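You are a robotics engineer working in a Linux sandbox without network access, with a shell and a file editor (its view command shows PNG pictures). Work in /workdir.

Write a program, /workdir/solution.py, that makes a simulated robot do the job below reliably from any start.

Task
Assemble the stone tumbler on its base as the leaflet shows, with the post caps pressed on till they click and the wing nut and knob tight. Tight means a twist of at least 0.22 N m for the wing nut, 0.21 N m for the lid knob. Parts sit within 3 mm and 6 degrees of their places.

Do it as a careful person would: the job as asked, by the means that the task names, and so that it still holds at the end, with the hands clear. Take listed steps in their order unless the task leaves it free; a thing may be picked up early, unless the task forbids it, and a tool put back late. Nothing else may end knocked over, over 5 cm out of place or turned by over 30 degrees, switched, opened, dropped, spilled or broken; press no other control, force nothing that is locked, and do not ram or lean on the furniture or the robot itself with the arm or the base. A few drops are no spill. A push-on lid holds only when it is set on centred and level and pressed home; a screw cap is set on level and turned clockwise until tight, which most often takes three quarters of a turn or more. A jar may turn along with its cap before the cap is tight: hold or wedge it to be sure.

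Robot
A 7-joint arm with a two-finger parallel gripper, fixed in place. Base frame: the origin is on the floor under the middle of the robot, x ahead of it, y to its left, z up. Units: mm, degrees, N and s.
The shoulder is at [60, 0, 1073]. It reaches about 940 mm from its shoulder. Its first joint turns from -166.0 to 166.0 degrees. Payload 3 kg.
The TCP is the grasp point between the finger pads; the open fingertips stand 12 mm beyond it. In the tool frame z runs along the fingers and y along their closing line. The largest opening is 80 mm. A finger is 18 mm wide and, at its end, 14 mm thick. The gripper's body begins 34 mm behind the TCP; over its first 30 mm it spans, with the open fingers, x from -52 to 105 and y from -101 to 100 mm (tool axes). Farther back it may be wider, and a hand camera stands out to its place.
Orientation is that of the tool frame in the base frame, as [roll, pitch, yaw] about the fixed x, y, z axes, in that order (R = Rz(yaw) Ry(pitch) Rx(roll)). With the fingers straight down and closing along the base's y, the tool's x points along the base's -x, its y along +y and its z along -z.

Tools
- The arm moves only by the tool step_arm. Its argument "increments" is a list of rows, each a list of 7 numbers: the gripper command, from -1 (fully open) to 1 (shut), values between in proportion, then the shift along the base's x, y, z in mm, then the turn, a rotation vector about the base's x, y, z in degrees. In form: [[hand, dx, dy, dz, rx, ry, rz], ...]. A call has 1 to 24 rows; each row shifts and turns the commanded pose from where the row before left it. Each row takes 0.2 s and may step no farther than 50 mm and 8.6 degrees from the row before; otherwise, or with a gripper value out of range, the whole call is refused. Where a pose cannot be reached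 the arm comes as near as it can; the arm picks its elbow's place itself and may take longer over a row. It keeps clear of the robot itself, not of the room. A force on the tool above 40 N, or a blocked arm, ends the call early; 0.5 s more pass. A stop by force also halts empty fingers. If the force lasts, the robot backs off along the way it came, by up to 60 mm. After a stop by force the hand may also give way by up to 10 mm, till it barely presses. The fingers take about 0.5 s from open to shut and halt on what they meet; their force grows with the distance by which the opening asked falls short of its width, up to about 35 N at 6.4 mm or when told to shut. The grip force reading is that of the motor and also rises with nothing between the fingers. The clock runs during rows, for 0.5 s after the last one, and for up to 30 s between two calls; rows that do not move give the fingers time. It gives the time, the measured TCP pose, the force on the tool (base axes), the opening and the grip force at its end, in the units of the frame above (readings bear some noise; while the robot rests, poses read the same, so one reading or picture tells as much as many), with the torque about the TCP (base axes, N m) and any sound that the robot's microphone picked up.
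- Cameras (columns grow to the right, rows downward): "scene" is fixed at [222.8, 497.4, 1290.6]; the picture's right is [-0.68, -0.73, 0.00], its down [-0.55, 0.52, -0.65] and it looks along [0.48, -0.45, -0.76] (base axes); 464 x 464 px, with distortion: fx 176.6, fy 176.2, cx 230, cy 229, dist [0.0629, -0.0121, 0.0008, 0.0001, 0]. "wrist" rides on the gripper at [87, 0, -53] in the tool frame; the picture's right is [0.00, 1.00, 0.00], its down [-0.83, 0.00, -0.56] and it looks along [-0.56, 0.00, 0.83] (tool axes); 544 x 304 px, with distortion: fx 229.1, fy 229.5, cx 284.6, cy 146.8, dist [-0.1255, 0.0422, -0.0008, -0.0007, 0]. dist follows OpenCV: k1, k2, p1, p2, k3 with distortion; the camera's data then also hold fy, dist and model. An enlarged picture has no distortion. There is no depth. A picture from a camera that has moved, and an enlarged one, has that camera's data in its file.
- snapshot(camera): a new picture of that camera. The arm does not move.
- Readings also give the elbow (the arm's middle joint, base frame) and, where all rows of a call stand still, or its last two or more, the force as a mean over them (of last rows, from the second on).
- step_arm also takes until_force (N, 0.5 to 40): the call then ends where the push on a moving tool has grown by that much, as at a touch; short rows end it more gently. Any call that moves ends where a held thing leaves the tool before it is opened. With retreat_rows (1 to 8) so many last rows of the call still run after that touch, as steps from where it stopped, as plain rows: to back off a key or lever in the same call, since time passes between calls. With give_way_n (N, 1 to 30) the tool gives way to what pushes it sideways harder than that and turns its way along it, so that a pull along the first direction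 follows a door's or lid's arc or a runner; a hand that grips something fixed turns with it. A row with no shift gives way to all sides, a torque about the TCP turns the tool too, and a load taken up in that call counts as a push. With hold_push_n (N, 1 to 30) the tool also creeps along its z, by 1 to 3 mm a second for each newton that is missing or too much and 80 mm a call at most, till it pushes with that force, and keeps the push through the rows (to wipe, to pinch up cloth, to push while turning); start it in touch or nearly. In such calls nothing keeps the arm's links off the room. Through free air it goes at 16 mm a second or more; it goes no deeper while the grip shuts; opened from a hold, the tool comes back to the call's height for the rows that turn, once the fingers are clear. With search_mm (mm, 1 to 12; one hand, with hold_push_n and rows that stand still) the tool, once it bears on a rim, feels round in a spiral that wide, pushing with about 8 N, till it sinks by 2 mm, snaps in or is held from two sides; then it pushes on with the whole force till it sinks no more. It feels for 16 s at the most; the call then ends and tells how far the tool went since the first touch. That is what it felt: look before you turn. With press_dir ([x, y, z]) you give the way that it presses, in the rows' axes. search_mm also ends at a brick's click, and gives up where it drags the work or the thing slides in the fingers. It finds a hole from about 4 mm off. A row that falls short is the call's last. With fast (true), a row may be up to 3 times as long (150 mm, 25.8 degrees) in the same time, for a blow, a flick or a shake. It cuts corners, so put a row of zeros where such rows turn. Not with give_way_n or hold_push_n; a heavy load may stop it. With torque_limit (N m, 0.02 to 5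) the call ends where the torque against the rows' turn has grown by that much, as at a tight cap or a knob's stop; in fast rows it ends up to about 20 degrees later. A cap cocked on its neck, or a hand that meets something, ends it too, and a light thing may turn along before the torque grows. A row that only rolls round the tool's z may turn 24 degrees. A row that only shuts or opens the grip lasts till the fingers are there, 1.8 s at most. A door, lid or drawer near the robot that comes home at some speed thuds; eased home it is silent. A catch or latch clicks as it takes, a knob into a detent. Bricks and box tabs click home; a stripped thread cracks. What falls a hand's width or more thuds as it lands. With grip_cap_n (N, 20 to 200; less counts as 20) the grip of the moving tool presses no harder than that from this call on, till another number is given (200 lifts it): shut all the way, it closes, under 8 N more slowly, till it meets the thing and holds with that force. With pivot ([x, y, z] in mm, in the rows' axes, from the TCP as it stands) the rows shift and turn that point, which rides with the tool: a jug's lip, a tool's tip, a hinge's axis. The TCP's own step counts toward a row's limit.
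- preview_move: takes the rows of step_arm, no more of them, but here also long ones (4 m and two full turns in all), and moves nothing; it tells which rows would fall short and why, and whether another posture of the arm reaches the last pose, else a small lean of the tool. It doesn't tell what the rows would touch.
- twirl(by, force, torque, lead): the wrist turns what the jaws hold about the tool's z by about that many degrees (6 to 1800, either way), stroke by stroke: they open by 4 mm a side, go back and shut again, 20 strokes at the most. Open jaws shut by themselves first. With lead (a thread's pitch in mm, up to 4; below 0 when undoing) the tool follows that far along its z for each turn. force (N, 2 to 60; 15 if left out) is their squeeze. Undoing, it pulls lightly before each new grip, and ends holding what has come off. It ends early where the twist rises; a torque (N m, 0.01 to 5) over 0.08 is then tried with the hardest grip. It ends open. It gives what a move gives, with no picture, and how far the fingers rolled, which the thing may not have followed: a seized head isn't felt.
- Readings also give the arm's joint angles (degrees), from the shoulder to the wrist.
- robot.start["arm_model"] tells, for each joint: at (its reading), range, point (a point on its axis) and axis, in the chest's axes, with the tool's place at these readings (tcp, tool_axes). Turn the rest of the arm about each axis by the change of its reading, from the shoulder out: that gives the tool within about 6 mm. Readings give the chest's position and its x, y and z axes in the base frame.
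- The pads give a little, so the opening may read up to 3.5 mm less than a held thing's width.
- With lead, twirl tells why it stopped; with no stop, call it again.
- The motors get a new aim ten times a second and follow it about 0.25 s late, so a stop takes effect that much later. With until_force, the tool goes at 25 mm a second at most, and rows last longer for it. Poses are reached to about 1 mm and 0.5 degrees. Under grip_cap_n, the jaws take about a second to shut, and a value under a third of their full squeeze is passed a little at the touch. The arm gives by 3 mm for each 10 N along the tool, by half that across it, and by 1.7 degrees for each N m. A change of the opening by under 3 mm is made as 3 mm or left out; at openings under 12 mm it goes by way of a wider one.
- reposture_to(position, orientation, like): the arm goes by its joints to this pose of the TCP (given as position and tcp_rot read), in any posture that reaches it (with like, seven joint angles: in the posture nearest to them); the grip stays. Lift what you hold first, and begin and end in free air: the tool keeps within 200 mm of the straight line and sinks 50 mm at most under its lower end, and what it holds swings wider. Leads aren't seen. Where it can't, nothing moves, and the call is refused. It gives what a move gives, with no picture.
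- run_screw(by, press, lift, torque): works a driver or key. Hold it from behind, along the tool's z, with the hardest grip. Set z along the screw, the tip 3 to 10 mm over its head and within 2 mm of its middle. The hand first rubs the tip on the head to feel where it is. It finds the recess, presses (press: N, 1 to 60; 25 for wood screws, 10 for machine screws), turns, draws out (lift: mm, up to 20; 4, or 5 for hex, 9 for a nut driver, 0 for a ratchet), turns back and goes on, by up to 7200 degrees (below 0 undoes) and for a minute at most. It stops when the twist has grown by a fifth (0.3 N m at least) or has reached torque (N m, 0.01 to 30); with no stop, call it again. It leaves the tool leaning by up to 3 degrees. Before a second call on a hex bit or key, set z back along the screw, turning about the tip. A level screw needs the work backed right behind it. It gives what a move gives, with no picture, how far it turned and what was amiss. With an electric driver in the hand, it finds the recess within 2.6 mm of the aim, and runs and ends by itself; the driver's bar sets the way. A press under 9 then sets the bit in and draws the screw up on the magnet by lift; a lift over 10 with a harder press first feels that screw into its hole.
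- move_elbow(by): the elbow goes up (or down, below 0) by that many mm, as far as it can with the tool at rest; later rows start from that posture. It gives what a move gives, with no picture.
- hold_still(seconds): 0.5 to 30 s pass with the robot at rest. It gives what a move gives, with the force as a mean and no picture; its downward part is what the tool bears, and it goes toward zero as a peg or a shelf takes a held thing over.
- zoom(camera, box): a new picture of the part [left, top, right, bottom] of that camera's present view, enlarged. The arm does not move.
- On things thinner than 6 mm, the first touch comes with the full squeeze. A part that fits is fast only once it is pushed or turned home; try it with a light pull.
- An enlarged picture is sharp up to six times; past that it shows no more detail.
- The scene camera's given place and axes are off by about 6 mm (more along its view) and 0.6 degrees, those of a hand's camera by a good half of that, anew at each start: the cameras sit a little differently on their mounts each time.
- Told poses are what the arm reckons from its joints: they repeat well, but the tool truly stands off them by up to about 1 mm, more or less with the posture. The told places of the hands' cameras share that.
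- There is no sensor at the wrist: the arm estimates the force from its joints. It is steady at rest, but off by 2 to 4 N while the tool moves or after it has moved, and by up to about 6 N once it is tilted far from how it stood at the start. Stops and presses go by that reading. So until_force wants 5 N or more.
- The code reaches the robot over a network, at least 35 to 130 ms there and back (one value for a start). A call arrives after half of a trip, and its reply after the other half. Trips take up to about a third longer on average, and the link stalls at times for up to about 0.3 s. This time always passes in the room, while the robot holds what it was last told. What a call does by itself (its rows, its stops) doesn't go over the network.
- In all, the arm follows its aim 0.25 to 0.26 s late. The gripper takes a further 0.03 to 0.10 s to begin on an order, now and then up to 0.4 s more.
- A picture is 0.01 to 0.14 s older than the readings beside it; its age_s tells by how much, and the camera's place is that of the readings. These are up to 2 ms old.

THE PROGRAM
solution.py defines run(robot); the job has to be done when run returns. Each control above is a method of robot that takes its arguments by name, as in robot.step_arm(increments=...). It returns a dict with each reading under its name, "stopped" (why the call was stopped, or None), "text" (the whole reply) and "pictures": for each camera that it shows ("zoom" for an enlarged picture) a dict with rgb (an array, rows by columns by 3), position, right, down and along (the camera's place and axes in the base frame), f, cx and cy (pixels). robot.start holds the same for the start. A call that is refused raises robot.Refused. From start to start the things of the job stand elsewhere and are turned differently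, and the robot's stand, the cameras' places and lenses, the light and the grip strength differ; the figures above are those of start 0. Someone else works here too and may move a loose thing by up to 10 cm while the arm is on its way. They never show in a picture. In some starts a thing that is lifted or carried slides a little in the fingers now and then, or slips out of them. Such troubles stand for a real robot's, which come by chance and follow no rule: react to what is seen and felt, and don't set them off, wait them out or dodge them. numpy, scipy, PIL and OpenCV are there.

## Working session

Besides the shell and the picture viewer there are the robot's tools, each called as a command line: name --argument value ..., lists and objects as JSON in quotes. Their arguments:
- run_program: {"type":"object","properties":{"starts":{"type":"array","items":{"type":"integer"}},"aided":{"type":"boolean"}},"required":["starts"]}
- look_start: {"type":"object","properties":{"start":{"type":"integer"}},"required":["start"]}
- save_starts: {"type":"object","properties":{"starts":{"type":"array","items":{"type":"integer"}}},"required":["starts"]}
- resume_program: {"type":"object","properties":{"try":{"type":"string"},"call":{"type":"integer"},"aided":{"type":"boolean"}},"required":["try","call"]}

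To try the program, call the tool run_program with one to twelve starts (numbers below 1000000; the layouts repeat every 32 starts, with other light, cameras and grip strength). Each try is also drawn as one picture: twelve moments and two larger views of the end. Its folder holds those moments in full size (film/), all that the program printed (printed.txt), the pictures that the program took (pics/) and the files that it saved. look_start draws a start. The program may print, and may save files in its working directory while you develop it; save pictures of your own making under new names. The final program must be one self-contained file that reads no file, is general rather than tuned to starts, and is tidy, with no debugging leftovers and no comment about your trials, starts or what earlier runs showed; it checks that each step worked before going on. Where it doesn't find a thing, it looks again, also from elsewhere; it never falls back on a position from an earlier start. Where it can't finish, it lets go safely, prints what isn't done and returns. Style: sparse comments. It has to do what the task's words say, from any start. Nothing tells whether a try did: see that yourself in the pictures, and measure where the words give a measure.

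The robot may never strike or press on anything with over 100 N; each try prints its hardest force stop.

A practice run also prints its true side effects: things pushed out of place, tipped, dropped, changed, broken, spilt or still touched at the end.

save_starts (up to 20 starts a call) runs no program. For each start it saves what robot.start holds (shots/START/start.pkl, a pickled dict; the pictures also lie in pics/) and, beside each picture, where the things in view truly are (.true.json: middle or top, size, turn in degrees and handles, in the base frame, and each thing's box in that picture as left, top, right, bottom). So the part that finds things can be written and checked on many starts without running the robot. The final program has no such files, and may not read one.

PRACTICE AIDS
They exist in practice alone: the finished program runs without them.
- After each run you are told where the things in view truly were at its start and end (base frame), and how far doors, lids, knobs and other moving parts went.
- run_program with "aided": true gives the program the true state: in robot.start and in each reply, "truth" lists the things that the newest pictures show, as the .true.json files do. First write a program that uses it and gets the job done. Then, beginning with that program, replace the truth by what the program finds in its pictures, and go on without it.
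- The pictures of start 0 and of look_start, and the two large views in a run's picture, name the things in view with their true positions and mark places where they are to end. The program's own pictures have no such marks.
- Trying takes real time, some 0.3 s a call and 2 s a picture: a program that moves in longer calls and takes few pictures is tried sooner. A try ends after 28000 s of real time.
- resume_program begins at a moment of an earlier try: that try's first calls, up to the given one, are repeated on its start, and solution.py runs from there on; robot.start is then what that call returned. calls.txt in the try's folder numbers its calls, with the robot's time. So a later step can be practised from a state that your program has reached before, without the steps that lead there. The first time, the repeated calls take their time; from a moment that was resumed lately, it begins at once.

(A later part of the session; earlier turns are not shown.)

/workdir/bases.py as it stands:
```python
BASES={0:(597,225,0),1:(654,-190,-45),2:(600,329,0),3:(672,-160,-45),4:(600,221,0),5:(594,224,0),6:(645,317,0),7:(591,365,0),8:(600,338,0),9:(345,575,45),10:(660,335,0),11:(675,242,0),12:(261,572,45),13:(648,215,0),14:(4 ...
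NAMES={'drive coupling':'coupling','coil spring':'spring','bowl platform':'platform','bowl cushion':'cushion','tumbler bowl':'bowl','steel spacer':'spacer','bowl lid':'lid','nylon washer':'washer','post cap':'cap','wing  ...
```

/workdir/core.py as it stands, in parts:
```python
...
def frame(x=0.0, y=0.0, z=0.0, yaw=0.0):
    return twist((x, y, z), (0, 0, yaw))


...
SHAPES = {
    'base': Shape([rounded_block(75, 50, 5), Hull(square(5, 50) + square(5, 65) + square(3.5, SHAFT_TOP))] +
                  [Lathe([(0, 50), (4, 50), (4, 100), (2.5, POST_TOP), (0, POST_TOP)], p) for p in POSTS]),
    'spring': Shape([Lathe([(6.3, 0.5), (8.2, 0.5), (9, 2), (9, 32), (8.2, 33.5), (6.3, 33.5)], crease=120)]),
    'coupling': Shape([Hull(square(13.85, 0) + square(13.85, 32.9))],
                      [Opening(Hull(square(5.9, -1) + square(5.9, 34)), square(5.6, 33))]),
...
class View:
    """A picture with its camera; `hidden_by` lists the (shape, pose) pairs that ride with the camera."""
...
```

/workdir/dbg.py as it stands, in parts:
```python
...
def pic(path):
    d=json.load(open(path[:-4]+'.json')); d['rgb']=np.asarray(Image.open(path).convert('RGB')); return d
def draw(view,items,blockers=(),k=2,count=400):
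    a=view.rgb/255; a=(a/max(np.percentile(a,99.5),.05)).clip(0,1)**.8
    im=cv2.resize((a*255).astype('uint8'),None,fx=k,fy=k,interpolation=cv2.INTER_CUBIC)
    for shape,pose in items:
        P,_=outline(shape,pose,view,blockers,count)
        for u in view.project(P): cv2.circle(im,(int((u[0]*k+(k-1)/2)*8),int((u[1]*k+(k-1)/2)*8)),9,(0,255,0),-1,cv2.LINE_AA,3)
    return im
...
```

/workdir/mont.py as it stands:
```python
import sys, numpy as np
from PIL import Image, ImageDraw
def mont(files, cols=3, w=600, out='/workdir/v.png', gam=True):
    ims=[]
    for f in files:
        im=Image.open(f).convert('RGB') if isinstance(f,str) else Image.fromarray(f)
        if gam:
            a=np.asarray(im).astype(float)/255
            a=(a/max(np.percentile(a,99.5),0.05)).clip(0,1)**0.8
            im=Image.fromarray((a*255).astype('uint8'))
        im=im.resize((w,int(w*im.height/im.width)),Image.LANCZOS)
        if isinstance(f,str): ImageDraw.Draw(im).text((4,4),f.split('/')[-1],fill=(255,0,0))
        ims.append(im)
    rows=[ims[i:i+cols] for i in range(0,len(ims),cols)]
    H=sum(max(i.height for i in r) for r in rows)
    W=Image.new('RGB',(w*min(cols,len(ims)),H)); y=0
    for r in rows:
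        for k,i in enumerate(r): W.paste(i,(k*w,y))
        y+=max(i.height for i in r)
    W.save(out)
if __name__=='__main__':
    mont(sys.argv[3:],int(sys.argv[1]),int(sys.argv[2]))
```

```bash
cd /workdir; cat p2_vision.py p4_find.py
```

```text
# ---------------------------------------------------------------- pictures

class View:
    """A picture with its camera; `hidden_by` lists the (shape, pose) pairs that ride with the camera."""

    def __init__(self, picture, mount=np.eye(4), hidden_by=()):
        u, _, v = np.linalg.svd(np.c_[picture['right'], picture['down'], picture['along']])
        self.told = np.r_[np.c_[u @ v, picture['position']], [[0, 0, 0, 1]]]
        self.pose = self.told @ mount
        self.focal = np.array([picture['f'], picture.get('fy', picture['f'])])
        self.centre = np.array([picture['cx'], picture['cy']])
        self.dist = np.array(picture.get('dist', np.zeros(5)), float)
        self.rgb = np.asarray(picture['rgb'])
        self.size = np.array(self.rgb.shape[1::-1])
        self.hidden_by = list(hidden_by)

    @property
    def eye(self):
        return self.pose[:3, 3]

    def project(self, points):
        q = (points - self.eye) @ self.pose[:3, :3]
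        xy = q[..., :2] / np.maximum(q[..., 2:], 1e-3)
        if self.dist.any():
            k1, k2, p1, p2, k3 = self.dist
            x, y = np.clip(xy[..., 0], -2.5, 2.5), np.clip(xy[..., 1], -2.5, 2.5)
            r = x * x + y * y
            gain = 1 + r * (k1 + r * (k2 + r * k3))
            xy = np.where((r < 5)[..., None], np.stack([x * gain + 2 * p1 * x * y + p2 * (r + 2 * x * x),
                                                        y * gain + p1 * (r + 2 * y * y) + 2 * p2 * x * y], -1), 99)
        return self.centre + self.focal * xy

    def within(self, uv, margin=3):
        return ((uv >= margin) & (uv < self.size - 1 - margin)).all(-1)

    def box(self, points):
        uv = np.clip(self.project(np.asarray(points)), 0, self.size)
        half = np.maximum((uv.max(0) - uv.min(0)) / 2, self.size / 12)
        middle = np.clip((uv.max(0) + uv.min(0)) / 2, half, self.size - half)
        return [float(v) for v in (*(middle - half), *(middle + half))]

    def scale(self, point):
        """Pixels per mm at that point."""
        return self.focal[0] / max((point - self.eye) @ self.pose[:3, 2], 20)

    @cached_property
    def tones(self):
        """Log brightness, red against green, and green against blue."""
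        r, g, b = cv2.split(np.log(cv2.GaussianBlur(self.rgb.astype(np.float32), (0, 0), 0.8) + 8))
        return cv2.merge([(r + g + b) / 3, r - g, g - b])

    @cached_property
    def clear(self):
        """1 where the fingers don't hide the scene, else 0."""
        mask = np.ones(self.rgb.shape[:2], np.float32)
        for shape, pose in self.hidden_by:
            for solid in shape.solids:
                corners = self.project(apply(pose, solid.corners)).round().astype(np.int32)
                cv2.fillConvexPoly(mask, cv2.convexHull(corners), 0)
        return mask


def sample(image, uv):
    uv = uv.astype(np.float32)
    return cv2.remap(image, uv[..., 0], uv[..., 1], cv2.INTER_LINEAR, borderMode=cv2.BORDER_REPLICATE)


def slopes(tones, blur=0.0):
    """Gradients as complex numbers, in units of what bare surfaces show."""
    if blur > 0.3:
        tones = cv2.GaussianBlur(tones, (0, 0), blur)
    g = cv2.Scharr(tones, cv2.CV_32F, 1, 0) + 1j * cv2.Scharr(tones, cv2.CV_32F, 0, 1)
    size = np.linalg.norm(g[::3, ::3], axis=-1)
    return g / (2.5 * np.median(size[size > 0]) + 0.01)


def edge_field(tones, blur=0.0):
    """Edge direction as a doubled angle, of length 0 (no edge) to 1."""
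    g = slopes(tones, blur)
    return (g * g).sum(-1) / ((np.abs(g) ** 2).sum(-1) + 1)


RAY_STEPS = np.r_[0.5, 1, 1.6, 2.3, np.arange(3, 30, 1.5), np.arange(30, 150, 3)]


def in_sight(points, eye, blockers):
    rays = points[:, None] + unit(eye - points)[:, None] * RAY_STEPS[:, None]
    seen = np.ones(len(points), bool)
    for shape, pose in blockers:
        seen[seen] = ~shape.contains(apply(inv(pose), rays[seen])).any(1)
    return seen


def outline(shape, pose, view, blockers=(), count=300):
    """Points and directions (base frame) of the edges that this view should show."""
    eye = apply(inv(pose), view.eye)
    length = 3.0 * view.within(view.project(apply(pose, shape.edges(eye, 3.0)[0]))).sum()
    step = max(length / count, 1.5 / view.scale(pose[:3, 3]))
    points, tangents = shape.edges(eye, step)
    points, tangents = apply(pose, points), tangents @ pose[:3, :3].T
    keep = view.within(view.project(points))
    keep[keep] = in_sight(points[keep], view.eye, [(shape, pose), *view.hidden_by, *blockers])
    return points[keep], tangents[keep]


def best_match(shape, poses, views, blockers=(), step=1.0):
    """The pose whose outline lies best on the pictures' edges; the poses lie about `step` mm apart."""
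    poses = np.array(poses)
    middle = poses[len(poses) // 2]
    scores, total = np.zeros(len(poses)), 1
    for view in views:
        points, tangents = outline(shape, middle, view, blockers, 200)
        if len(points) < 10:
            continue
        field = edge_field(view.tones, 0.45 * step * view.scale(points.mean(0)))
        field = cv2.merge([field.real, field.imag])
        ends = [apply(inv(middle), p) for p in (points, points + 0.1 * tangents)]
        a, b = (view.project(p @ poses[:, :3, :3].transpose(0, 2, 1) + poses[:, None, :3, 3]) for p in ends)
        t, f = unit(b - a), sample(field, a)
        agree = f[..., 0] * (t[..., 1] ** 2 - t[..., 0] ** 2) - 2 * f[..., 1] * t[..., 0] * t[..., 1]
        scores += (agree * view.within(a)).sum(1)
        total += len(points)
    return poses[scores.argmax()], scores.max() / total


def edge_candidates(view, points, tangents, reach):
    """Edges across each outline point: their offsets (px), their strengths, and the outline's normals."""
    uv = view.project(points)
    t = unit(view.project(points + 0.1 * tangents) - uv)
    normals = t[:, ::-1] * (1, -1)
    s = span(reach + 1, 0.5)
    g = slopes(view.tones)
    line = uv[:, None] + s[:, None] * normals[:, None]
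    across = sum(sample(part, line + k * t[:, None]) * normals[:, None, axis, None]
                 for axis, part in enumerate((g.real.copy(), g.imag.copy())) for k in (-2, 0, 2))
    size = np.linalg.norm(across, axis=-1) / 3
    a, b, c = size[:, :-2], size[:, 1:-1], size[:, 2:]
    offsets = s[1:-1] + 0.25 * np.clip((a - c) / np.minimum(a - 2 * b + c, -1e-6), -2, 2)
    return offsets, ((b > a) & (b >= c)) * b * b / (b * b + 1), normals


class Fit:
    """Pulls a shape's outline onto the edges in some views.

    The pose may shift and turn in the axes of `about`, by roughly `freedom` (three mm, three degrees).
    `quality` is the share of the outline that then lies on an edge.
    """

    def __init__(self, shape, pose, views, freedom, about=None, blockers=(), reach=1.5, count=500):
        about = pose if about is None else about
        prior = np.diag(1 / np.maximum(freedom, 1e-4) ** 2)
        nudges = [about @ twist(e[:3], e[3:]) @ inv(about) for e in 0.01 * np.eye(6)]
        self.pose, self.quality, self.information, self.points = pose, 0.0, prior, 0
        x = np.zeros(6)
        for width in (reach, reach / 2, reach / 4):
            rows = []
            for view in views:
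                points, tangents = outline(shape, self.pose, view, blockers, count)
                if len(points) >= 10:
                    px = max(width * view.scale(points.mean(0)), 1.5)
                    offsets, strengths, normals = edge_candidates(view, points, tangents, 2 * px)
                    uv = view.project(points)
                    rates = np.array([((view.project(apply(n, points)) - uv) * normals).sum(1) for n in nudges]).T * 100
                    rows.append((offsets, strengths, rates, px))
            if not rows:
                return
            dx = np.zeros(6)
            for shrink in np.repeat([0.7, 0.5, 0.35], 4):
                self.information, pull = prior.copy(), -prior @ x
                for offsets, strengths, rates, px in rows:
                    sigma = max(shrink * px, 0.7)
                    w = strengths * np.exp(-0.5 * ((offsets - (rates @ dx)[:, None]) / sigma) ** 2)
                    mass = w.sum(1)
                    weight = mass / (mass + 0.3) / (4 * sigma ** 2)
                    self.information += (rates.T * weight) @ rates
                    pull += (rates.T * weight) @ ((w * offsets).sum(1) / (mass + 1e-9))
                dx = np.linalg.solve(self.information, pull)
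            x += dx
            self.pose = about @ twist(x[:3], x[3:]) @ inv(about) @ pose
        hits = np.concatenate([(s * np.exp(-0.5 * ((o - (r @ dx)[:, None]) / max(1.0, 0.6 * px)) ** 2)).max(1)
                               for o, s, r, px in rows])
        self.quality, self.points = hits.mean(), len(hits)


# ---------------------------------------------------------------- finding things

class Look(NamedTuple):
    """How a kind of thing is told: a top face (height, inner and outer radius) and its tone against the table."""
    face: tuple
    tone: tuple
    spread: tuple
    period: float = 0


LOOKS = {
    'base': Look((47, 15, 65), (-0.3, -0.1, -0.1), (0.5, 0.05, 0.05), 90),
    'spring': Look((32, 5, 9), (-0.1, 0.1, 0.42), (0.45, 0.08, 0.18)),
    'coupling': Look((33, 8, 13), (0, 0.67, 0.07), (0.45, 0.25, 0.12), 90),
    'platform': Look((4, 20, 60), (0.3, -0.02, -0.01), (1.0, 0.06, 0.08), 90),
    'cap': Look((19, 0, 7), (-0.55, -0.03, -0.03), (0.28, 0.06, 0.06)),
    'cushion': Look((10, 10, 25), (-0.55, -0.04, -0.03), (0.25, 0.06, 0.06)),
    'bowl': Look((75, 20, 72), (-0.6, -0.36, -0.45), (0.6, 0.15, 0.18)),
    'spacer': Look((10, 7, 13), (0.2, -0.02, -0.02), (0.6, 0.06, 0.08)),
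    'nut': Look((12, 6, 9), (-0.1, 0.11, 0.38), (0.45, 0.08, 0.18), 180),
    'lid': Look((10, 25, 70), (0, 0.15, 0.73), (0.4, 0.08, 0.25)),
    'washer': Look((10, 5, 11), (0.4, -0.01, 0.02), (0.22, 0.06, 0.06)),
    'knob': Look((17, 0, 13), (-0.2, 0.7, 0.06), (0.45, 0.25, 0.12)),
}
LOOKS.update({form: LOOKS[form.split()[1]]._replace(face=face, period=period) for form, face, period in (
    ('lying spring', (15, 0, 8), 180), ('lying coupling', (27.7, 0, 13), 180), ('lying cap', (15, 0, 8), 360),
    ('lying spacer', (21, 0, 5), 180), ('lying nut', (15, 0, 7), 360), ('lying washer', (19, 0, 5), 180),
    ('lying knob', (23, 0, 8), 360), ('upturned cap', (20, 5, 9), 0), ('upturned nut', (19, 6, 9), 180),
    ('upturned knob', (18, 7, 15), 0))})


def likeness(look, contrast):
    return np.exp(-0.5 * (((contrast - look.tone) / look.spread) ** 2).sum(-1))


@cache
def stencil(kind, yaw, step):
    """The outline of the top face, as weights for an edge field."""
    points, tangents = SHAPES[kind].edges(np.array([0.01, 0.02, 1e4]), step / 2)
    keep = np.abs(points[:, 2] - LOOKS[kind].face[0]) < 8
    turn = np.exp(1j * np.radians(yaw))
    cells, tangents = (turn * (v[keep, 0] + 1j * v[keep, 1]) for v in (points / step, tangents))
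    n = int(np.abs(cells).max()) + 2
    weights = np.zeros((2 * n + 1, 2 * n + 1), np.complex64)
    np.add.at(weights, (np.round(cells.imag).astype(int) + n, np.round(cells.real).astype(int) + n), -tangents ** 2)
    return weights / len(cells)


def ground_tone(tones, size):
    middle, gain = np.median(tones[::4, ::4], (0, 1)), np.float32([60, 250, 250])
    coarse = np.clip((tones[::2, ::2] - middle) * gain + 128.5, 0, 255).astype(np.uint8)
    coarse = cv2.medianBlur(coarse, int(size / 4) * 2 + 1).astype(np.float32)
    return cv2.resize((coarse - 128) / gain + middle, tones.shape[1::-1])


def likely_places(kind, views, middle, reach, count):
    """Poses within `reach` (along x and y) of `middle` where the top face seems to show."""
    look = LOOKS[kind]
    z, inner, outer = look.face
    step = 1.25 if outer < 20 else 2.0 if outer < 50 else 3.0
    x, y = np.meshgrid(span(reach[0] + 2 * outer, step), span(reach[1] + 2 * outer, step))
    face = apply(middle, np.stack([x, y, z + 0 * x], -1))
    r = np.hypot(*np.meshgrid(span(outer, step), span(outer, step)))
    patch = np.float32((r >= inner) & (r <= outer))
    yaws = np.arange(0, look.period, 240 / outer if outer > 20 else 15) if look.period else [0]
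    field, colour, weights = 0, 0, 0.1
    for view in views:
        uv = view.project(face)
        tones = sample(view.tones, uv)
        weight = sample(view.clear, uv) * view.within(uv) * (0.05 + unit(view.eye - face)[..., 2] ** 6)
        like = likeness(look, tones - ground_tone(tones, (5 * outer + 20) / step))
        field = field + weight * edge_field(tones, 0.7)
        colour, weights = colour + weight * like, weights + weight
    edges = np.array([sum(cv2.filter2D(np.float32(part(field / weights)), -1, part(stencil(kind, yaw, step)).copy())
                          for part in (np.real, np.imag)) for yaw in yaws])
    score = (edges.max(0) + 0.05) * cv2.filter2D(colour / weights, -1, patch / patch.sum())
    score[(np.abs(x) > reach[0]) | (np.abs(y) > reach[1])] = 0
    places = []
    while len(places) < count and score.max() > 0.02:
        i = np.unravel_index(score.argmax(), score.shape)
        places.append((middle @ frame(x[i], y[i], 0, yaws[edges[:, i[0], i[1]].argmax()]), score[i]))
        score[np.hypot(x - x[i], y - y[i]) < 1.2 * outer + 5] = 0
    return places


def around(pose, reach, step, yaws=(0,), lifts=(0,)):
    return [pose @ frame(x, y, z, yaw) for x in span(reach, step) for y in span(reach, step)
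            for z in lifts for yaw in yaws]


def colour_match(kind, pose, views, blockers=()):
    look = LOOKS[kind]
    z, inner, outer = look.face
    face = apply(pose, np.vstack([circle(r, z + 1) for r in np.linspace(inner + 0.5, outer - 0.5, 3)]))
    ground = apply(pose, np.vstack([circle(outer * k + 10, z, n=30) for k in (1.2, 1.8, 2.4)]))
    likes = []
    for view in views:
        uv = view.project(face[in_sight(face, view.eye, [*view.hidden_by, *blockers])])
        tones = [sample(view.tones, p[None, view.within(p)])[0]
                 for p in (uv, view.project(ground)) if view.within(p).sum() > 10]
        if len(tones) == 2:
            likes.append(likeness(look, np.median(tones[0], 0) - np.median(tones[1], 0)))
    return np.mean(likes) if likes else 0.0


def identify(kind, pose, views, blockers=(), reach=2.5, step=1.25):
    """The best pose near this one for a thing that stands on the table, and how well the views bear it out."""
    shape, look = SHAPES[kind], LOOKS[kind]
    views = [v for v in views if v.within(v.project(apply(pose, (0, 0, look.face[0]))))]
    views = sorted(views, key=lambda v: -unit(v.eye - pose[:3, 3])[2])[:4]
    turn = np.degrees(step / (look.face[2] + 6))
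    yaws = span(max(2.1 * turn, 2), turn) if look.period else (0,)
    pose, score = best_match(shape, around(pose, reach, step, yaws), views, blockers, step)
    return pose, score, colour_match(kind, pose, views, blockers)


def forms(kind):
    return [form for form in LOOKS if form.split()[-1] == kind]


def attitude(form, place, views, blockers):
    """The best pose of this form anywhere near the place, turned in any way, and its score."""
    shape, period = SHAPES[form], LOOKS[form].period
    rough = sorted((best_match(shape, around(place @ frame(yaw=yaw), 12, 2), views, blockers, 2)
                    for yaw in np.arange(0, period or 1, 15)), key=lambda match: -match[1])
    matches = []
    for pose, _ in rough[:4]:
        poses = around(pose, 2.4, 0.6, span(9 * bool(period), 3))
        each = [best_match(shape, poses, [view], blockers, 0.6) for view in views]
        matches.append((max(each, key=lambda match: match[1])[0], np.mean([score for _, score in each if score] or 0)))
    return max(matches, key=lambda match: match[1])


def crossing(poses, views):
    """The last pose, shifted to where the views' bearings on the thing cross."""
    across = np.array([unit((pose[:2, 3] - view.eye[:2])[::-1] * (1, -1)) for pose, view in zip(poses, views)])
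    misses = [line @ (pose - poses[-1])[:2, 3] for line, pose in zip(across, poses)]
    return frame(*np.linalg.solve(across.T @ across + 0.02 * np.eye(2), across.T @ misses)) @ poses[-1]


def sight_fingers(view):
    """The fingers' true place in the frame of the told tool pose."""
    shape = pad_lines(view.gap)
    poses = around(view.tool, 2.4, 0.4, lifts=span(3.2, 0.4))
    fit = Fit(shape, best_match(shape, poses, [view], step=0.4)[0], [view], (2, 2, 2, 0, 0, 0), reach=0.5)
    return (inv(view.tool) @ fit.pose)[:3, 3]


def calibrate(views, base, finger_views):
    """The hand camera's mounting, the fingers' offset and the base's pose that best explain these views."""
    mount, shape, fingers = np.eye(4), SHAPES['base'], []
    for first in (True, False):
        sightings = []
        for view in views:
            view.pose = view.told @ mount
            pose = base
            if first:
                pose = best_match(shape, around(base, 9, 1.5, (-1.5, 0, 1.5), (-4, 0, 4)), [view], step=1.5)[0]
            fit = Fit(shape, pose, [view], (8, 8, 8, 2, 2, 3), reach=2.0 if first else 1.0, count=900)
            spread = np.linalg.inv(fit.information) + np.diag([0.15, 0.15, 0.3, 0.1, 0.1, 0.05]) ** 2
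            sightings.append((inv(fit.pose) @ view.pose, view.told, np.linalg.cholesky(np.linalg.inv(spread)).T))
        for view in [] if first else finger_views:
            view.pose, view.hidden_by = view.told @ mount, []
            fingers.append((apply(inv(view.pose) @ view.tool, sight_fingers(view)), inv(view.tool) @ view.told))

        def offsets(mount):
            return np.array([apply(bracket @ mount, seen) for seen, bracket in fingers]).reshape(-1, 3)

        def misfit(x):
            mount = twist(x[:3], x[3:6])
            errors = [weight @ untwist(seen @ inv(told @ mount) @ frame(*x[6:])) for seen, told, weight in sightings]
            return np.r_[np.concatenate(errors), (offsets(mount) / (1, 1, 0.15)).ravel(),
                         x[:3] / 8, x[3:6] / 0.6, (x[8] - TABLE) / 0.7]

        result = least_squares(misfit, np.r_[untwist(mount), base[:3, 3], heading(base[:2, 0])], loss='soft_l1')
        mount, base = twist(result.x[:3], result.x[3:6]), frame(*result.x[6:])
        log('cal', result.x, np.abs(result.fun).max(), np.sqrt((result.fun ** 2).mean()), offsets(mount).ravel())  #DBG
    return mount, frame(*offsets(mount).mean(0)[:2].clip(-1.2, 1.2)), base
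```

```bash
cd /workdir; cat p1_geom.py; cat p3_arm.py
```

```text
"""Assembles the stone tumbler: finds the parts by their outlines and stacks them in the leaflet's order."""
from collections import Counter
from contextlib import suppress
from functools import cache, cached_property, reduce
from itertools import product
from typing import NamedTuple

import cv2
import numpy as np
from scipy.optimize import least_squares
from scipy.spatial import ConvexHull, KDTree
from scipy.spatial.transform import Rotation

TABLE = 730.0
SHOULDER = np.array([60.0, 0.0, 1073.0])


class Trouble(Exception):
    """A step did not work."""


# ---------------------------------------------------------------- poses (4 x 4; mm, degrees)

def twist(move=(0, 0, 0), turn=(0, 0, 0)):
    pose = np.eye(4)
    pose[:3, :3] = Rotation.from_rotvec(turn, degrees=True).as_matrix()
    pose[:3, 3] = move
    return pose


def untwist(pose):
    return np.r_[pose[:3, 3], Rotation.from_matrix(pose[:3, :3]).as_rotvec(degrees=True)]


def frame(x=0.0, y=0.0, z=0.0, yaw=0.0):
    return twist((x, y, z), (0, 0, yaw))


def apply(pose, points):
    return np.asarray(points, float) @ pose[:3, :3].T + pose[:3, 3]


def inv(pose):
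    return np.linalg.inv(pose)


def unit(v):
    return v / np.maximum(np.linalg.norm(v, axis=-1, keepdims=True), 1e-9)


def wrap(angle, period=360.0):
    return (angle + period / 2) % period - period / 2


def heading(v):
    return np.degrees(np.arctan2(v[..., 1], v[..., 0]))


def azimuth(point):
    return heading(np.asarray(point)[..., :2] - SHOULDER[:2])


def apart(a, b):
    return np.linalg.norm(a[:2, 3] - b[:2, 3])


def span(reach, step):
    return np.arange(-int(reach / step), int(reach / step) + 1) * float(step)


DOWN = np.diag([-1.0, 1.0, -1.0, 1.0])


def hand_pose(point, yaw, tilt=0.0):
    """Fingers down; at yaw 0 the camera is on the -x side, and a positive tilt raises it."""
    return frame(*point, yaw) @ DOWN @ twist(turn=(0, tilt, 0))


def yaw_of(tool):
    r = tool @ DOWN
    return np.degrees(np.arctan2(r[..., 1, 0] - r[..., 0, 1], r[..., 0, 0] + r[..., 1, 1]))


# ---------------------------------------------------------------- shapes

class Lathe:
    """A solid of revolution; the profile runs anticlockwise in (r, z), and bends by over `crease` degrees show."""

    def __init__(self, profile, at=(0, 0, 0), crease=32):
        self.profile = np.array(profile, float)
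        self.at = np.r_[at, 0.0][:3]
        self.run = np.roll(self.profile, -1, 0) - self.profile
        self.normal = unit(self.run[:, ::-1] * (1, -1))
        self.sharp = (self.normal * np.roll(self.normal, 1, 0)).sum(1) < np.cos(np.radians(crease))
        size = (self.profile.max(0) * 10 + 12).astype(int)
        mask = np.zeros(size[::-1], np.uint8)
        cv2.fillPoly(mask, [np.round(self.profile * 10 + (0, 5)).astype(np.int32)], 1)
        self.mask = cv2.erode(mask, np.ones((5, 5))) > 0

    def contains(self, points):
        p = points - self.at
        col = np.minimum(np.hypot(p[..., 0], p[..., 1]) * 10 + 0.5, self.mask.shape[1] - 1)
        row = np.clip(p[..., 2] * 10 + 5.5, 0, self.mask.shape[0] - 1)
        return self.mask[row.astype(int), col.astype(int)]

    def skin(self, step):
        rings = np.vstack([np.linspace(p, p + d, int(np.hypot(*d) / step) + 2) for p, d in zip(self.profile, self.run)])
        return np.vstack([circle(r, z, n=int(2 * np.pi * r / step) + 1) for r, z in rings]) + self.at

    def edges(self, eye, step):
        eye = eye - self.at
        rho, toward = np.hypot(eye[0], eye[1]) + 1e-6, np.arctan2(eye[1], eye[0])
        for i, ((r, z), (dr, dz), (nr, nz)) in enumerate(zip(self.profile, self.run, self.normal)):
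            if r > 0:
                a = np.linspace(0, 2 * np.pi, max(12, int(2 * np.pi * r / step)), endpoint=False)
                front = [n[0] * (rho * np.cos(a - toward) - r) + n[1] * (eye[2] - z) > 0
                         for n in self.normal[[i - 1, i]]]
                a = a[front[0] | front[1] if self.sharp[i] else front[0] ^ front[1]]
                yield (self.at + np.c_[r * np.cos(a), r * np.sin(a), z + 0 * a],
                       np.c_[-np.sin(a), np.cos(a), 0 * a])
            if nr > 0.05 and abs(r + nz / nr * (z - eye[2])) < rho:
                side = np.arccos((r + nz / nr * (z - eye[2])) / rho)
                for a in (toward - side, toward + side):
                    out = np.array([np.cos(a), np.sin(a), 0])
                    start = self.at + r * out + (0, 0, z)
                    yield along(start, start + dr * out + (0, 0, dz), step)


class Hull:
    """The convex hull of some points."""

    def __init__(self, points):
        hull = ConvexHull(points)
        self.corners = hull.points[hull.vertices]
        self.planes = np.unique(hull.equations.round(4), axis=0)
        self.lines = []
        for f, others in enumerate(hull.neighbors):
            for k, g in enumerate(others):
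                normals = hull.equations[[f, g], :3]
                if f < g and normals[0] @ normals[1] < 0.9999:
                    self.lines.append((*hull.points[np.delete(hull.simplices[f], k)], normals))

    def contains(self, points):
        return (points @ self.planes[:, :3].T + self.planes[:, 3]).max(-1) < -0.15

    def skin(self, step):
        axes = [np.linspace(a, b, int((b - a) / step) + 2) for a, b in zip(self.corners.min(0), self.corners.max(0))]
        points = np.stack(np.meshgrid(*axes), -1).reshape(-1, 3)
        depth = reduce(np.maximum, (points @ plane[:3] + plane[3] for plane in self.planes))
        points = points[np.abs(depth) < step / 2]
        beyond = points @ self.planes[:, :3].T + self.planes[:, 3]
        faces = points - beyond.max(1, keepdims=True) * self.planes[beyond.argmax(1), :3]
        return np.vstack([faces, self.corners, *(along(a, b, step)[0] for a, b, _ in self.lines)])

    def edges(self, eye, step):
        for a, b, normals in self.lines:
            front = normals @ (eye - a) > 0
            if front[0] != front[1] or (front[0] and normals[0] @ normals[1] < 0.92):
                yield along(a, b, step)


class Wire:
    """Lines without a body."""

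    def __init__(self, lines):
        self.lines = np.array(lines, float)

    def contains(self, points):
        return np.zeros(points.shape[:-1], bool)

    def edges(self, eye, step):
        for a, b in self.lines:
            yield along(a, b, min(step, np.linalg.norm(b - a)))


class Opening(Wire):
    """Something cut out of a solid; only its rim is drawn."""

    def __init__(self, solid, rim):
        super().__init__(list(zip(rim, np.roll(rim, 1, 0))))
        self.contains = solid.contains


def along(a, b, step):
    n = int(np.linalg.norm(b - a) / step + 0.5)
    return a + (np.arange(n)[:, None] + 0.5) / max(n, 1) * (b - a), np.tile(unit(b - a), (n, 1))


class Shape:
    def __init__(self, solids, openings=()):
        self.solids, self.openings = solids, openings

    def contains(self, points):
        inside = np.any([s.contains(points) for s in self.solids], 0)
        for opening in self.openings:
            inside &= ~opening.contains(points)
        return inside

    @cache
    def skin(self, step):
        return np.vstack([s.skin(step) for s in self.solids])

    def edges(self, eye, step):
        pieces = [e for s in (*self.solids, *self.openings) for e in s.edges(eye, step)]
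        return np.vstack([p for p, _ in pieces]), np.vstack([t for _, t in pieces])


class Tipped:
    """A shape that has fallen over by that angle, its top toward x."""

    def __init__(self, shape, angle):
        turn = twist(turn=(0, angle, 0)) @ frame(yaw=90)
        points = apply(turn, shape.skin(2.5))
        low, high = points.min(0), points.max(0)
        self.shape, self.pose = shape, frame(-(low[0] + high[0]) / 2, 0, -low[2]) @ turn

    def contains(self, points):
        return self.shape.contains(apply(inv(self.pose), points))

    def skin(self, step):
        return apply(self.pose, self.shape.skin(step))

    def edges(self, eye, step):
        points, tangents = self.shape.edges(apply(inv(self.pose), eye), step)
        return apply(self.pose, points), tangents @ self.pose[:3, :3].T


def square(half, z):
    return [(half, half, z), (-half, half, z), (-half, -half, z), (half, -half, z)]


def circle(r, z, at=(0, 0), n=16):
    a = np.arange(n) * 2 * np.pi / n
    return np.c_[at[0] + r * np.cos(a), at[1] + r * np.sin(a), z + 0 * a]


def box(xs, ys, zs):
    return Hull(list(product(xs, ys, zs)))


def ring(outer, inner, height, bevel=0.7):
    return Lathe([(inner, 0), (outer - bevel, 0), (outer, bevel), (outer, height - bevel),
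                  (outer - bevel, height), (inner, height)])


def rounded_block(half, height, r):
    arc = np.radians([0, 22.5, 45, 67.5, 90])
    ball = [(np.cos(a) * np.cos(b), np.sin(a) * np.cos(b), np.sin(b)) for a in arc for b in arc]
    corner = np.array(ball) * r + (half - r, half - r, height / 2 - r)
    return Hull(np.vstack([corner * s for s in product((1, -1), repeat=3)]) + (0, 0, height / 2))


POSTS = [p[:2] for p in square(50, 0)]
POST_TOP, SHAFT_TOP, ROD_TOP = 103.0, 68.0, 129.0
WING = [(8, 2), (14, 2), (22, 9), (21, 18.8), (15, 18.8), (8, 12)]
ROD = [(0, 4), (6.8, 4), (6.8, 51), (4.8, 53), (4.8, 70.5), (2.8, 72.5), (2.8, 114), (2.95, 114),
       (2.95, 127.8), (1.95, ROD_TOP), (0, ROD_TOP)]

SHAPES = {
    'base': Shape([rounded_block(75, 50, 5), Hull(square(5, 50) + square(5, 65) + square(3.5, SHAFT_TOP))] +
                  [Lathe([(0, 50), (4, 50), (4, 100), (2.5, POST_TOP), (0, POST_TOP)], p) for p in POSTS]),
    'spring': Shape([Lathe([(6.3, 0.5), (8.2, 0.5), (9, 2), (9, 32), (8.2, 33.5), (6.3, 33.5)], crease=120)]),
    'coupling': Shape([Hull(square(13.85, 0) + square(13.85, 32.9))],
                      [Opening(Hull(square(5.9, -1) + square(5.9, 34)), square(5.6, 33))]),
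    'platform': Shape([Hull(square(65.9, 0) + square(65.9, 4)), Lathe(ROD)],
                      [Opening(Lathe([(0, 0), (5.3, 0), (5.3, 5), (0, 5)], p), circle(5.1, 4, p)) for p in POSTS]),
    'cap': Shape([Lathe([(4.2, 0), (8.9, 0), (8.9, 17), (8.2, 18.8), (6.5, 20), (0, 20), (0, 14), (4.2, 14)],
                        crease=60)]),
    'cushion': Shape([ring(27, 7.65, 10)]),
    'bowl': Shape([Lathe([(7.4, 0), (40, 0), (58, 14), (69, 32), (73.6, 52), (73.6, 75), (69.7, 75), (69.7, 52),
                          (65, 33), (55, 17), (38, 4), (27, 4), (15, 40), (7.4, 40)])]),
    'spacer': Shape([ring(14, 5.5, 10)]),
    'nut': Shape([ring(9.6, 5.25, 12)] + [Hull([(s * r, y, z) for r, z in WING for y in (-2, 2)]) for s in (1, -1)]),
    'lid': Shape([Lathe([(3.4, 0), (69, 0), (69, 6), (75, 6), (75, 10), (18, 10), (18, 28), (3.4, 28)])]),
    'washer': Shape([ring(12, 3.5, 10)]),
    'knob': Shape([Lathe([(3.3, 0), (15.5, 0), (15.5, 11), (15, 15.3), (14.2, 17), (12.5, 18), (0, 18),
                          (0, 14), (3.3, 14)], crease=60)]),
}
SHAPES.update({f'lying {kind}': Tipped(SHAPES[kind], 90)
               for kind in ('spring', 'coupling', 'cap', 'spacer', 'nut', 'washer', 'knob')})
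SHAPES.update({f'upturned {kind}': Tipped(SHAPES[kind], 180) for kind in ('cap', 'nut', 'knob')})


@cache
def finger_shape(gap):
    solids = []
    for s in (1, -1):
        y = gap / 2
        solids.append(box((-9.5, 9.5), (s * (y - 0.5), s * (y + 15)), (-7, 12.7)))
        solids.append(Hull([(x, s * (y + dy), z) for x in (-11, 11) for dy, z in
                            ((6, -6), (16, -5), (27, -24), (27, -42), (8, -42), (9, -24))]))
    return Shape(solids)


def pad_lines(gap):
    """The crisp edges of the fingertips."""
    x, top, tip = 8.8, -5.8, 9.3
    lines = np.array([[(x, 1.5, tip), (x, 13.2, tip)], [(x, 1.5, top), (x, 8.5, top)], [(-x, 1.5, top), (-x, 7.5, top)],
                      *([(x, y, top + 1), (x, y, tip - 1)] for y in (9.46, 14.26))]) + (0, gap / 2, 0)
    return Shape([Wire(lines), Wire(lines * (1, -1, 1))])


# ---------------------------------------------------------------- the arm

YAW_RANGE = (-108.0, 198.0)
STRIDE = 45.0
UPPER_ARM, LOWER_ARM, FLANGE, LINK_RADIUS = 326.6, 392.8, 207.0, 55.0
FOREARM = np.array([(0, -5), (0, 35), (0, 75), (50, 72), (100, 62), (150, 45), (200, 22),
                    *product(range(50, 400, 50), [0])])


def unwound(yaw, point):
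    """The yaw, counted so that the last joint stays within its travel at that point."""
    middle = azimuth(point) + np.mean(YAW_RANGE)
    return middle + wrap(yaw - middle)


def raised(pose, dz):
    return frame(z=dz) @ pose


class Linkage:
    """The arm's joints, which get from pose to pose with the least turning that will do."""

    def __init__(self, start):
        model, chest = start['arm_model'], np.array(start['chest position'])
        self.zero, self.limits = np.array(model['at']), np.array(model['range']).T
        self.points, self.axes = model['point'] + chest, unit(np.array(model['axis']))
        turn = Rotation.from_matrix(np.array(model['tool_axes']).T)
        self.tool = twist(model['tcp'] + chest, turn.as_rotvec(degrees=True))

    def place(self, angles):
        """The tool's pose, a point on each joint's axis, and these axes."""
        moved, points, axes = np.eye(4), [], []
        for point, axis, turn in zip(self.points, self.axes, Rotation.from_rotvec(
                self.axes * (angles - self.zero)[:, None], degrees=True).as_matrix()):
            points.append(apply(moved, point))
            axes.append(moved[:3, :3] @ axis)
            moved = moved @ np.vstack([np.c_[turn, point - turn @ point], (0, 0, 0, 1)])
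        return moved @ self.tool, np.array(points), np.array(axes)

    def step(self, angles, goal, swivel=0.0):
        """The angles at a pose nearby; `swivel` swings the elbow to the right on top of that."""
        for push in (swivel, 0):
            tool, points, axes = self.place(angles)
            rates = np.c_[np.cross(axes, tool[:3, 3] - points) / 1000, axes].T
            error = np.r_[np.degrees((goal - tool)[:3, 3] / 1000), untwist(goal @ inv(tool))[3:]]
            idle = np.linalg.svd(rates)[2][-1]
            elbow, wrist = points[[3, 5]] - SHOULDER
            leftward = np.cross(elbow, wrist) @ (idle[:3] @ np.cross(axes[:3], elbow))
            turns = rates.T @ np.linalg.solve(rates @ rates.T + 1e-4 * np.eye(6), error)
            angles = np.clip(angles + turns - push * np.sign(leftward) * idle, *self.limits)
        return angles

    def foresee(self, angles, poses):
        """The angles at each pose, balls that cover wrist and forearm, and how far to the left the elbow ends."""
        track, balls = [], []
        for pose in poses:
            angles = self.step(angles, pose)
            tool, points, axes = self.place(angles)
            track.append(angles)
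            balls += [(apply(tool, (0, 0, -FLANGE)) + points[5]) / 2, *(points[5] + FOREARM @ [-axes[4], axes[5]])]
        elbow, wrist = points[[3, 5]] - SHOULDER
        return np.array(track), np.array(balls), elbow @ unit(np.cross((0, 0, 1), wrist))


class Arm:
    """`pose` and `aim` are those of the fingers, which stand `offset` off the told TCP."""

    def __init__(self, robot):
        self.robot, self.grip, self.heard = robot, -1.0, ''
        self.mount = self.offset = np.eye(4)
        self.linkage = Linkage(robot.start)
        self.read(robot.start)
        self.aim = self.pose
        self.lens = robot.start['pictures']['wrist']
        self.bracket = inv(self.pose) @ View(self.lens).told

    def read(self, reply):
        self.reply = reply
        turn = Rotation.from_euler('xyz', reply['tcp_rot'], degrees=True)
        self.pose = twist(reply['position'], turn.as_rotvec(degrees=True)) @ self.offset
        self.gap, self.angles = reply['finger_gap'], np.array(reply['joint angles'])
        self.force = np.array(reply.get('mean force', reply['ft_force']))
        self.heard += str(reply.get('heard', ''))
        self.stopped = reply['stopped'] or next((key for key in reply if key.startswith('out of reach')), None)

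    def adjust(self, mount, offset):
        self.mount, self.offset = mount, offset
        self.pose, self.aim, self.bracket = self.pose @ offset, self.aim @ offset, inv(offset) @ self.bracket

    @property
    def point(self):
        return self.pose[:3, 3]

    def follow(self, poses, rest=1, **options):
        """Commands these poses, one after the other. False if the arm stopped on the way."""
        rows = []
        for pose in poses:
            shift, turn = ((pose - self.aim) @ inv(self.offset))[:3, 3], untwist(pose @ inv(self.aim))[3:]
            n = int(max(np.linalg.norm(shift) / 49.5, np.linalg.norm(turn) / 8.5)) + 1
            rows += [[self.grip, *(shift / n).tolist(), *(turn / n).tolist()]] * n
            self.aim = pose
        rows += [[self.grip] + [0.0] * 6] * rest
        for first in range(0, len(rows), 24):
            self.read(self.robot.step_arm(increments=rows[first:first + 24], **options))
            if self.stopped:
                self.aim = self.pose
                if 'blocked' in self.stopped:
                    raise Trouble('the arm is blocked')
                return False
        return True

    def line(self, start, goal, step=STRIDE, turn_step=8.2):
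        """Poses along a straight line, the yaw going the way that the last joint allows."""
        yaws = [unwound(yaw_of(p), p[:3, 3]) for p in (start, goal)]
        leans = [untwist(frame(yaw=-y) @ p @ DOWN)[3:] for y, p in zip(yaws, (start, goal))]
        turn = abs(yaws[1] - yaws[0]) + np.linalg.norm(leans[1] - leans[0])
        n = int(np.ceil(max(np.linalg.norm(goal[:3, 3] - start[:3, 3]) / step, turn / turn_step, 0.01)))
        shares = np.arange(1, n + 1) / n
        if n > 2 and step > 10:
            shares = np.r_[0.4 / n, shares[:-1], 1 - 0.4 / n, 1]
        return [frame(*((1 - s) * start[:3, 3] + s * goal[:3, 3]), (1 - s) * yaws[0] + s * yaws[1])
                @ twist(turn=(1 - s) * leans[0] + s * leans[1]) @ DOWN for s in shares]

    def path(self, *goals, step=STRIDE):
        poses = []
        for goal in goals:
            poses += self.line(poses[-1] if poses else self.aim, goal, step)
        return poses

    def move(self, *goals, step=STRIDE, rest=2, **options):
        return self.follow(self.path(*goals, step=step), rest, **options)

    def go(self, *goals, **options):
        if not self.move(*goals, **options):
            raise Trouble(f'the arm stopped on its way: {self.stopped}')

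    def use(self, control, **options):
        """Calls a control that moves the arm by itself."""
        self.read(getattr(self.robot, control)(**options))
        self.aim = self.pose

    def settle(self, goal, tolerance):
        """Takes out what friction leaves between the tool and the goal."""
        for _ in range(3):
            error = goal[:3, 3] - self.point
            turn = untwist(goal @ inv(self.pose))[3:]
            if max(np.linalg.norm(error[:2]), abs(error[2]) / 2, np.abs(turn).max() / 1.5) < tolerance:
                break
            aim = twist(turn=0.6 * turn) @ self.aim
            aim[:3, 3] = self.aim[:3, 3] + 0.8 * error
            if not self.move(aim, rest=1):
                break

    def open_to(self, gap):
        self.grip = float(np.clip(1 - gap / 40, -1, 1))
        self.follow([], 3)

    def camera(self, tool=None):
        return (self.pose if tool is None else tool) @ self.bracket @ self.mount

    def view(self, picture):
        view = View(picture, self.mount)
        view.tool, view.gap = view.told @ inv(self.bracket), self.gap
        view.hidden_by = [(finger_shape(round(self.gap)), view.tool)]
        return view

    def snapshot(self):
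        return self.view(self.robot.snapshot(camera='wrist')['pictures']['wrist'])

    def zoom(self, points):
        """An enlarged picture that holds these points."""
        view = View(self.lens)
        view.pose = self.camera()
        return self.view(self.robot.zoom(camera='wrist', box=view.box(points))['pictures']['zoom'])
```

```bash
cd /workdir; ls runs | grep -E "^05[3-6]"; for d in runs/056_start39 runs/056_start43; do echo $d; ls $d $d/pics | head -60; cat $d/log.txt | head -30; done; cat dbg.py; cat t33.py
```

```text
053_start33
053_start43
053_start45
053_start46
056_start109
056_start111
056_start37
056_start39
056_start43
056_start47
056_start65
056_start70
runs/056_start39
runs/056_start39:
calls.txt
film
film.png
kept.pkl
log.txt
pics
printed.txt
solution.py
trace.pkl

runs/056_start39/pics:
000_scene.json
000_scene.png
000_wrist.json
000_wrist.png
001_zoom.json
001_zoom.png
002_zoom.json
002_zoom.png
003_zoom.json
003_zoom.png
009_wrist.json
009_wrist.png
012_scene.json
012_scene.png
013_zoom.json
013_zoom.png
014_zoom.json
014_zoom.png
015_zoom.json
015_zoom.png
016_wrist.json
016_wrist.png
020_wrist.json
020_wrist.png
024_wrist.json
024_wrist.png
027_scene.json
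027_scene.png
028_zoom.json
028_zoom.png
029_zoom.json
029_zoom.png
030_zoom.json
030_zoom.png
031_wrist.json
031_wrist.png
035_wrist.json
035_wrist.png
038_scene.json
038_scene.png
039_zoom.json
039_zoom.png
040_zoom.json
040_zoom.png
041_zoom.json
041_zoom.png
042_wrist.json
042_wrist.png
guess [594. 262. 730.   0.   0.   3.] 0.04 0.18
guess [587.55 353.41 730.     0.     0.    86.54] 0.03 0.32
guess [ 257.81 -372.64  730.      0.      0.     60.69] 0.02 0.19
wrist [600.62 370.65 730.     0.     0.    -0.46] 0.20
guess [594. 262. 730.   0.   0.   3.] 0.04 0.17
guess [587.55 353.41 730.     0.     0.    86.54] 0.03 0.33
guess [ 250.1  -365.92  730.      0.      0.     57.69] 0.02 0.18
wrist [600.62 370.65 730.     0.     0.    -0.46] 0.19
wrist [600. 369. 730.   0.   0.   0.] 0.18
guess [588. 259. 730.   0.   0.  -3.] 0.04 0.17
guess [588.2  353.34 730.     0.     0.    86.54] 0.03 0.33
guess [ 579.14 -248.07  730.      0.      0.     88.62] 0.02 0.09
wrist [601.26 370.58 730.     0.     0.    -0.46] 0.19
guess [594. 262. 730.   0.   0.   3.] 0.04 0.17
guess [590.63 354.57 730.     0.     0.    91.62] 0.03 0.43
guess [ 250.1  -365.92  730.      0.      0.     57.69] 0.02 0.18
wrist [599.21 369.82 730.     0.     0.    -1.38] 0.18
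wrist [597.46 372.93 730.     0.     0.    85.85] 0.19
guess [591. 262. 730.   0.   0.   0.] 0.04 0.17
guess [588.2  353.34 730.     0.     0.    86.54] 0.03 0.33
guess [ 250.1  -365.92  730.      0.      0.     57.69] 0.02 0.18
wrist [600.9  364.59 730.     0.     0.     2.54] 0.19
wrist [597.14 368.86 730.     0.     0.    91.  ] 0.16
Traceback (most recent call last):
  File "/workdir/devrun.py", line 31, in run
    try: (main or core.run)(Spy(robot))
         ~~~~~~~~~~~~~~~~~~^^^^^^^^^^^^
  File "/workdir/exp.py", line 5, in main
    job=Job(robot); log('base',untwist(job.find_base()),job.arm.reply['t'],job.arm.angles)
                                       ~~~~~~~~~~~~~^^
runs/056_start43
runs/056_start43:
calls.txt
film
film.png
kept.pkl
log.txt
pics
printed.txt
solution.py
trace.pkl

runs/056_start43/pics:
000_scene.json
000_scene.png
000_wrist.json
000_wrist.png
001_zoom.json
001_zoom.png
002_zoom.json
002_zoom.png
003_zoom.json
003_zoom.png
009_wrist.json
009_wrist.png
guess [700.08 288.7  730.     0.     0.    91.62] 0.07 0.24
guess [701.82 298.4  730.     0.     0.    86.54] 0.04 0.32
guess [700.78 195.34 730.     0.     0.    -1.62] 0.03 0.14
wrist [703.55 277.26 730.     0.     0.    -0.46] 0.25
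base [703.18 276.09 730.     0.     0.     1.02] 12.60 [ 37.8  47.8 -23.4  56.3  15.7  93.7  -6.6]
real 14 {'zoom': [3, 3.0], 'step_arm': [3, 4.9], 'snapshot': [1, 0.8]}
import json, numpy as np, cv2, pickle
from PIL import Image
from core import *
from mont import mont
def pic(path):
    d=json.load(open(path[:-4]+'.json')); d['rgb']=np.asarray(Image.open(path).convert('RGB')); return d
def draw(view,items,blockers=(),k=2,count=400):
    a=view.rgb/255; a=(a/max(np.percentile(a,99.5),.05)).clip(0,1)**.8
    im=cv2.resize((a*255).astype('uint8'),None,fx=k,fy=k,interpolation=cv2.INTER_CUBIC)
    for shape,pose in items:
        P,_=outline(shape,pose,view,blockers,count)
        for u in view.project(P): cv2.circle(im,(int((u[0]*k+(k-1)/2)*8),int((u[1]*k+(k-1)/2)*8)),9,(0,255,0),-1,cv2.LINE_AA,3)
    return im
np.set_printoptions(precision=2,suppress=True,linewidth=160)
def lean_of(pose): return np.degrees(np.arccos(np.clip(pose[2, 2], -1, 1)))
from dbg import *
import glob,os
from bases import BASES
TRUE={**BASES,3:(688,-158,-45),11:(675,242,0),13:(648,276,0),15:(698,125,0),14:(499,325,0)}
for s in sorted(int(os.path.basename(d)) for d in glob.glob('shots/*')):
    d=pickle.load(open(f'shots/{s}/start.pkl','rb')); p=np.array(d['position']); b=TRUE[s%32]; B=frame(*b[:2],730,b[2])
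    pl=likely_places('base',[View(d['pictures']['scene'])],frame(450,100,TABLE),(450,700),3)
    print(s,s%32,'r %.0f az %.0f z %.0f'%(np.linalg.norm(p[:2]-SHOULDER[:2]),azimuth(p),p[2]),'rel rack',(apply(inv(B),p)[:2]-RACK_CORNER).round(),'rot',d['tcp_rot'][2],'j3',d['joint angles'][2],'|',[(int(apart(q,B)),round(float(sc),2)) for q,sc in pl],'cam',np.round(d['pictures']['scene']['position']))
```

```bash
cd /workdir; cat bases.py; cat > t35.py <<'E'
from dbg import *
ims=[]
for f,P in (('runs/056_start43/pics/009_wrist.png',[(703.5,277.3,-.5),(675,242,0)]),('runs/056_start39/pics/009_wrist.png',[(600.6,370.6,-.5),(591,365,0)])):
    v=View(pic(f))
    for p in P: ims.append(draw(v,[(SHAPES['base'],frame(p[0],p[1],730,p[2]))],k=2))
cv2.imwrite('v.png',np.vstack([np.hstack(ims[:2]),np.hstack(ims[2:])])[...,::-1])
E
python3 t35.py
```

```text
BASES={0:(597,225,0),1:(654,-190,-45),2:(600,329,0),3:(672,-160,-45),4:(600,221,0),5:(594,224,0),6:(645,317,0),7:(591,365,0),8:(600,338,0),9:(345,575,45),10:(660,335,0),11:(675,242,0),12:(261,572,45),13:(648,215,0),14:(495,326,0),15:(705,116,0)}
NAMES={'drive coupling':'coupling','coil spring':'spring','bowl platform':'platform','bowl cushion':'cushion','tumbler bowl':'bowl','steel spacer':'spacer','bowl lid':'lid','nylon washer':'washer','post cap':'cap','wing nut':'nut','lid knob':'knob'}
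```

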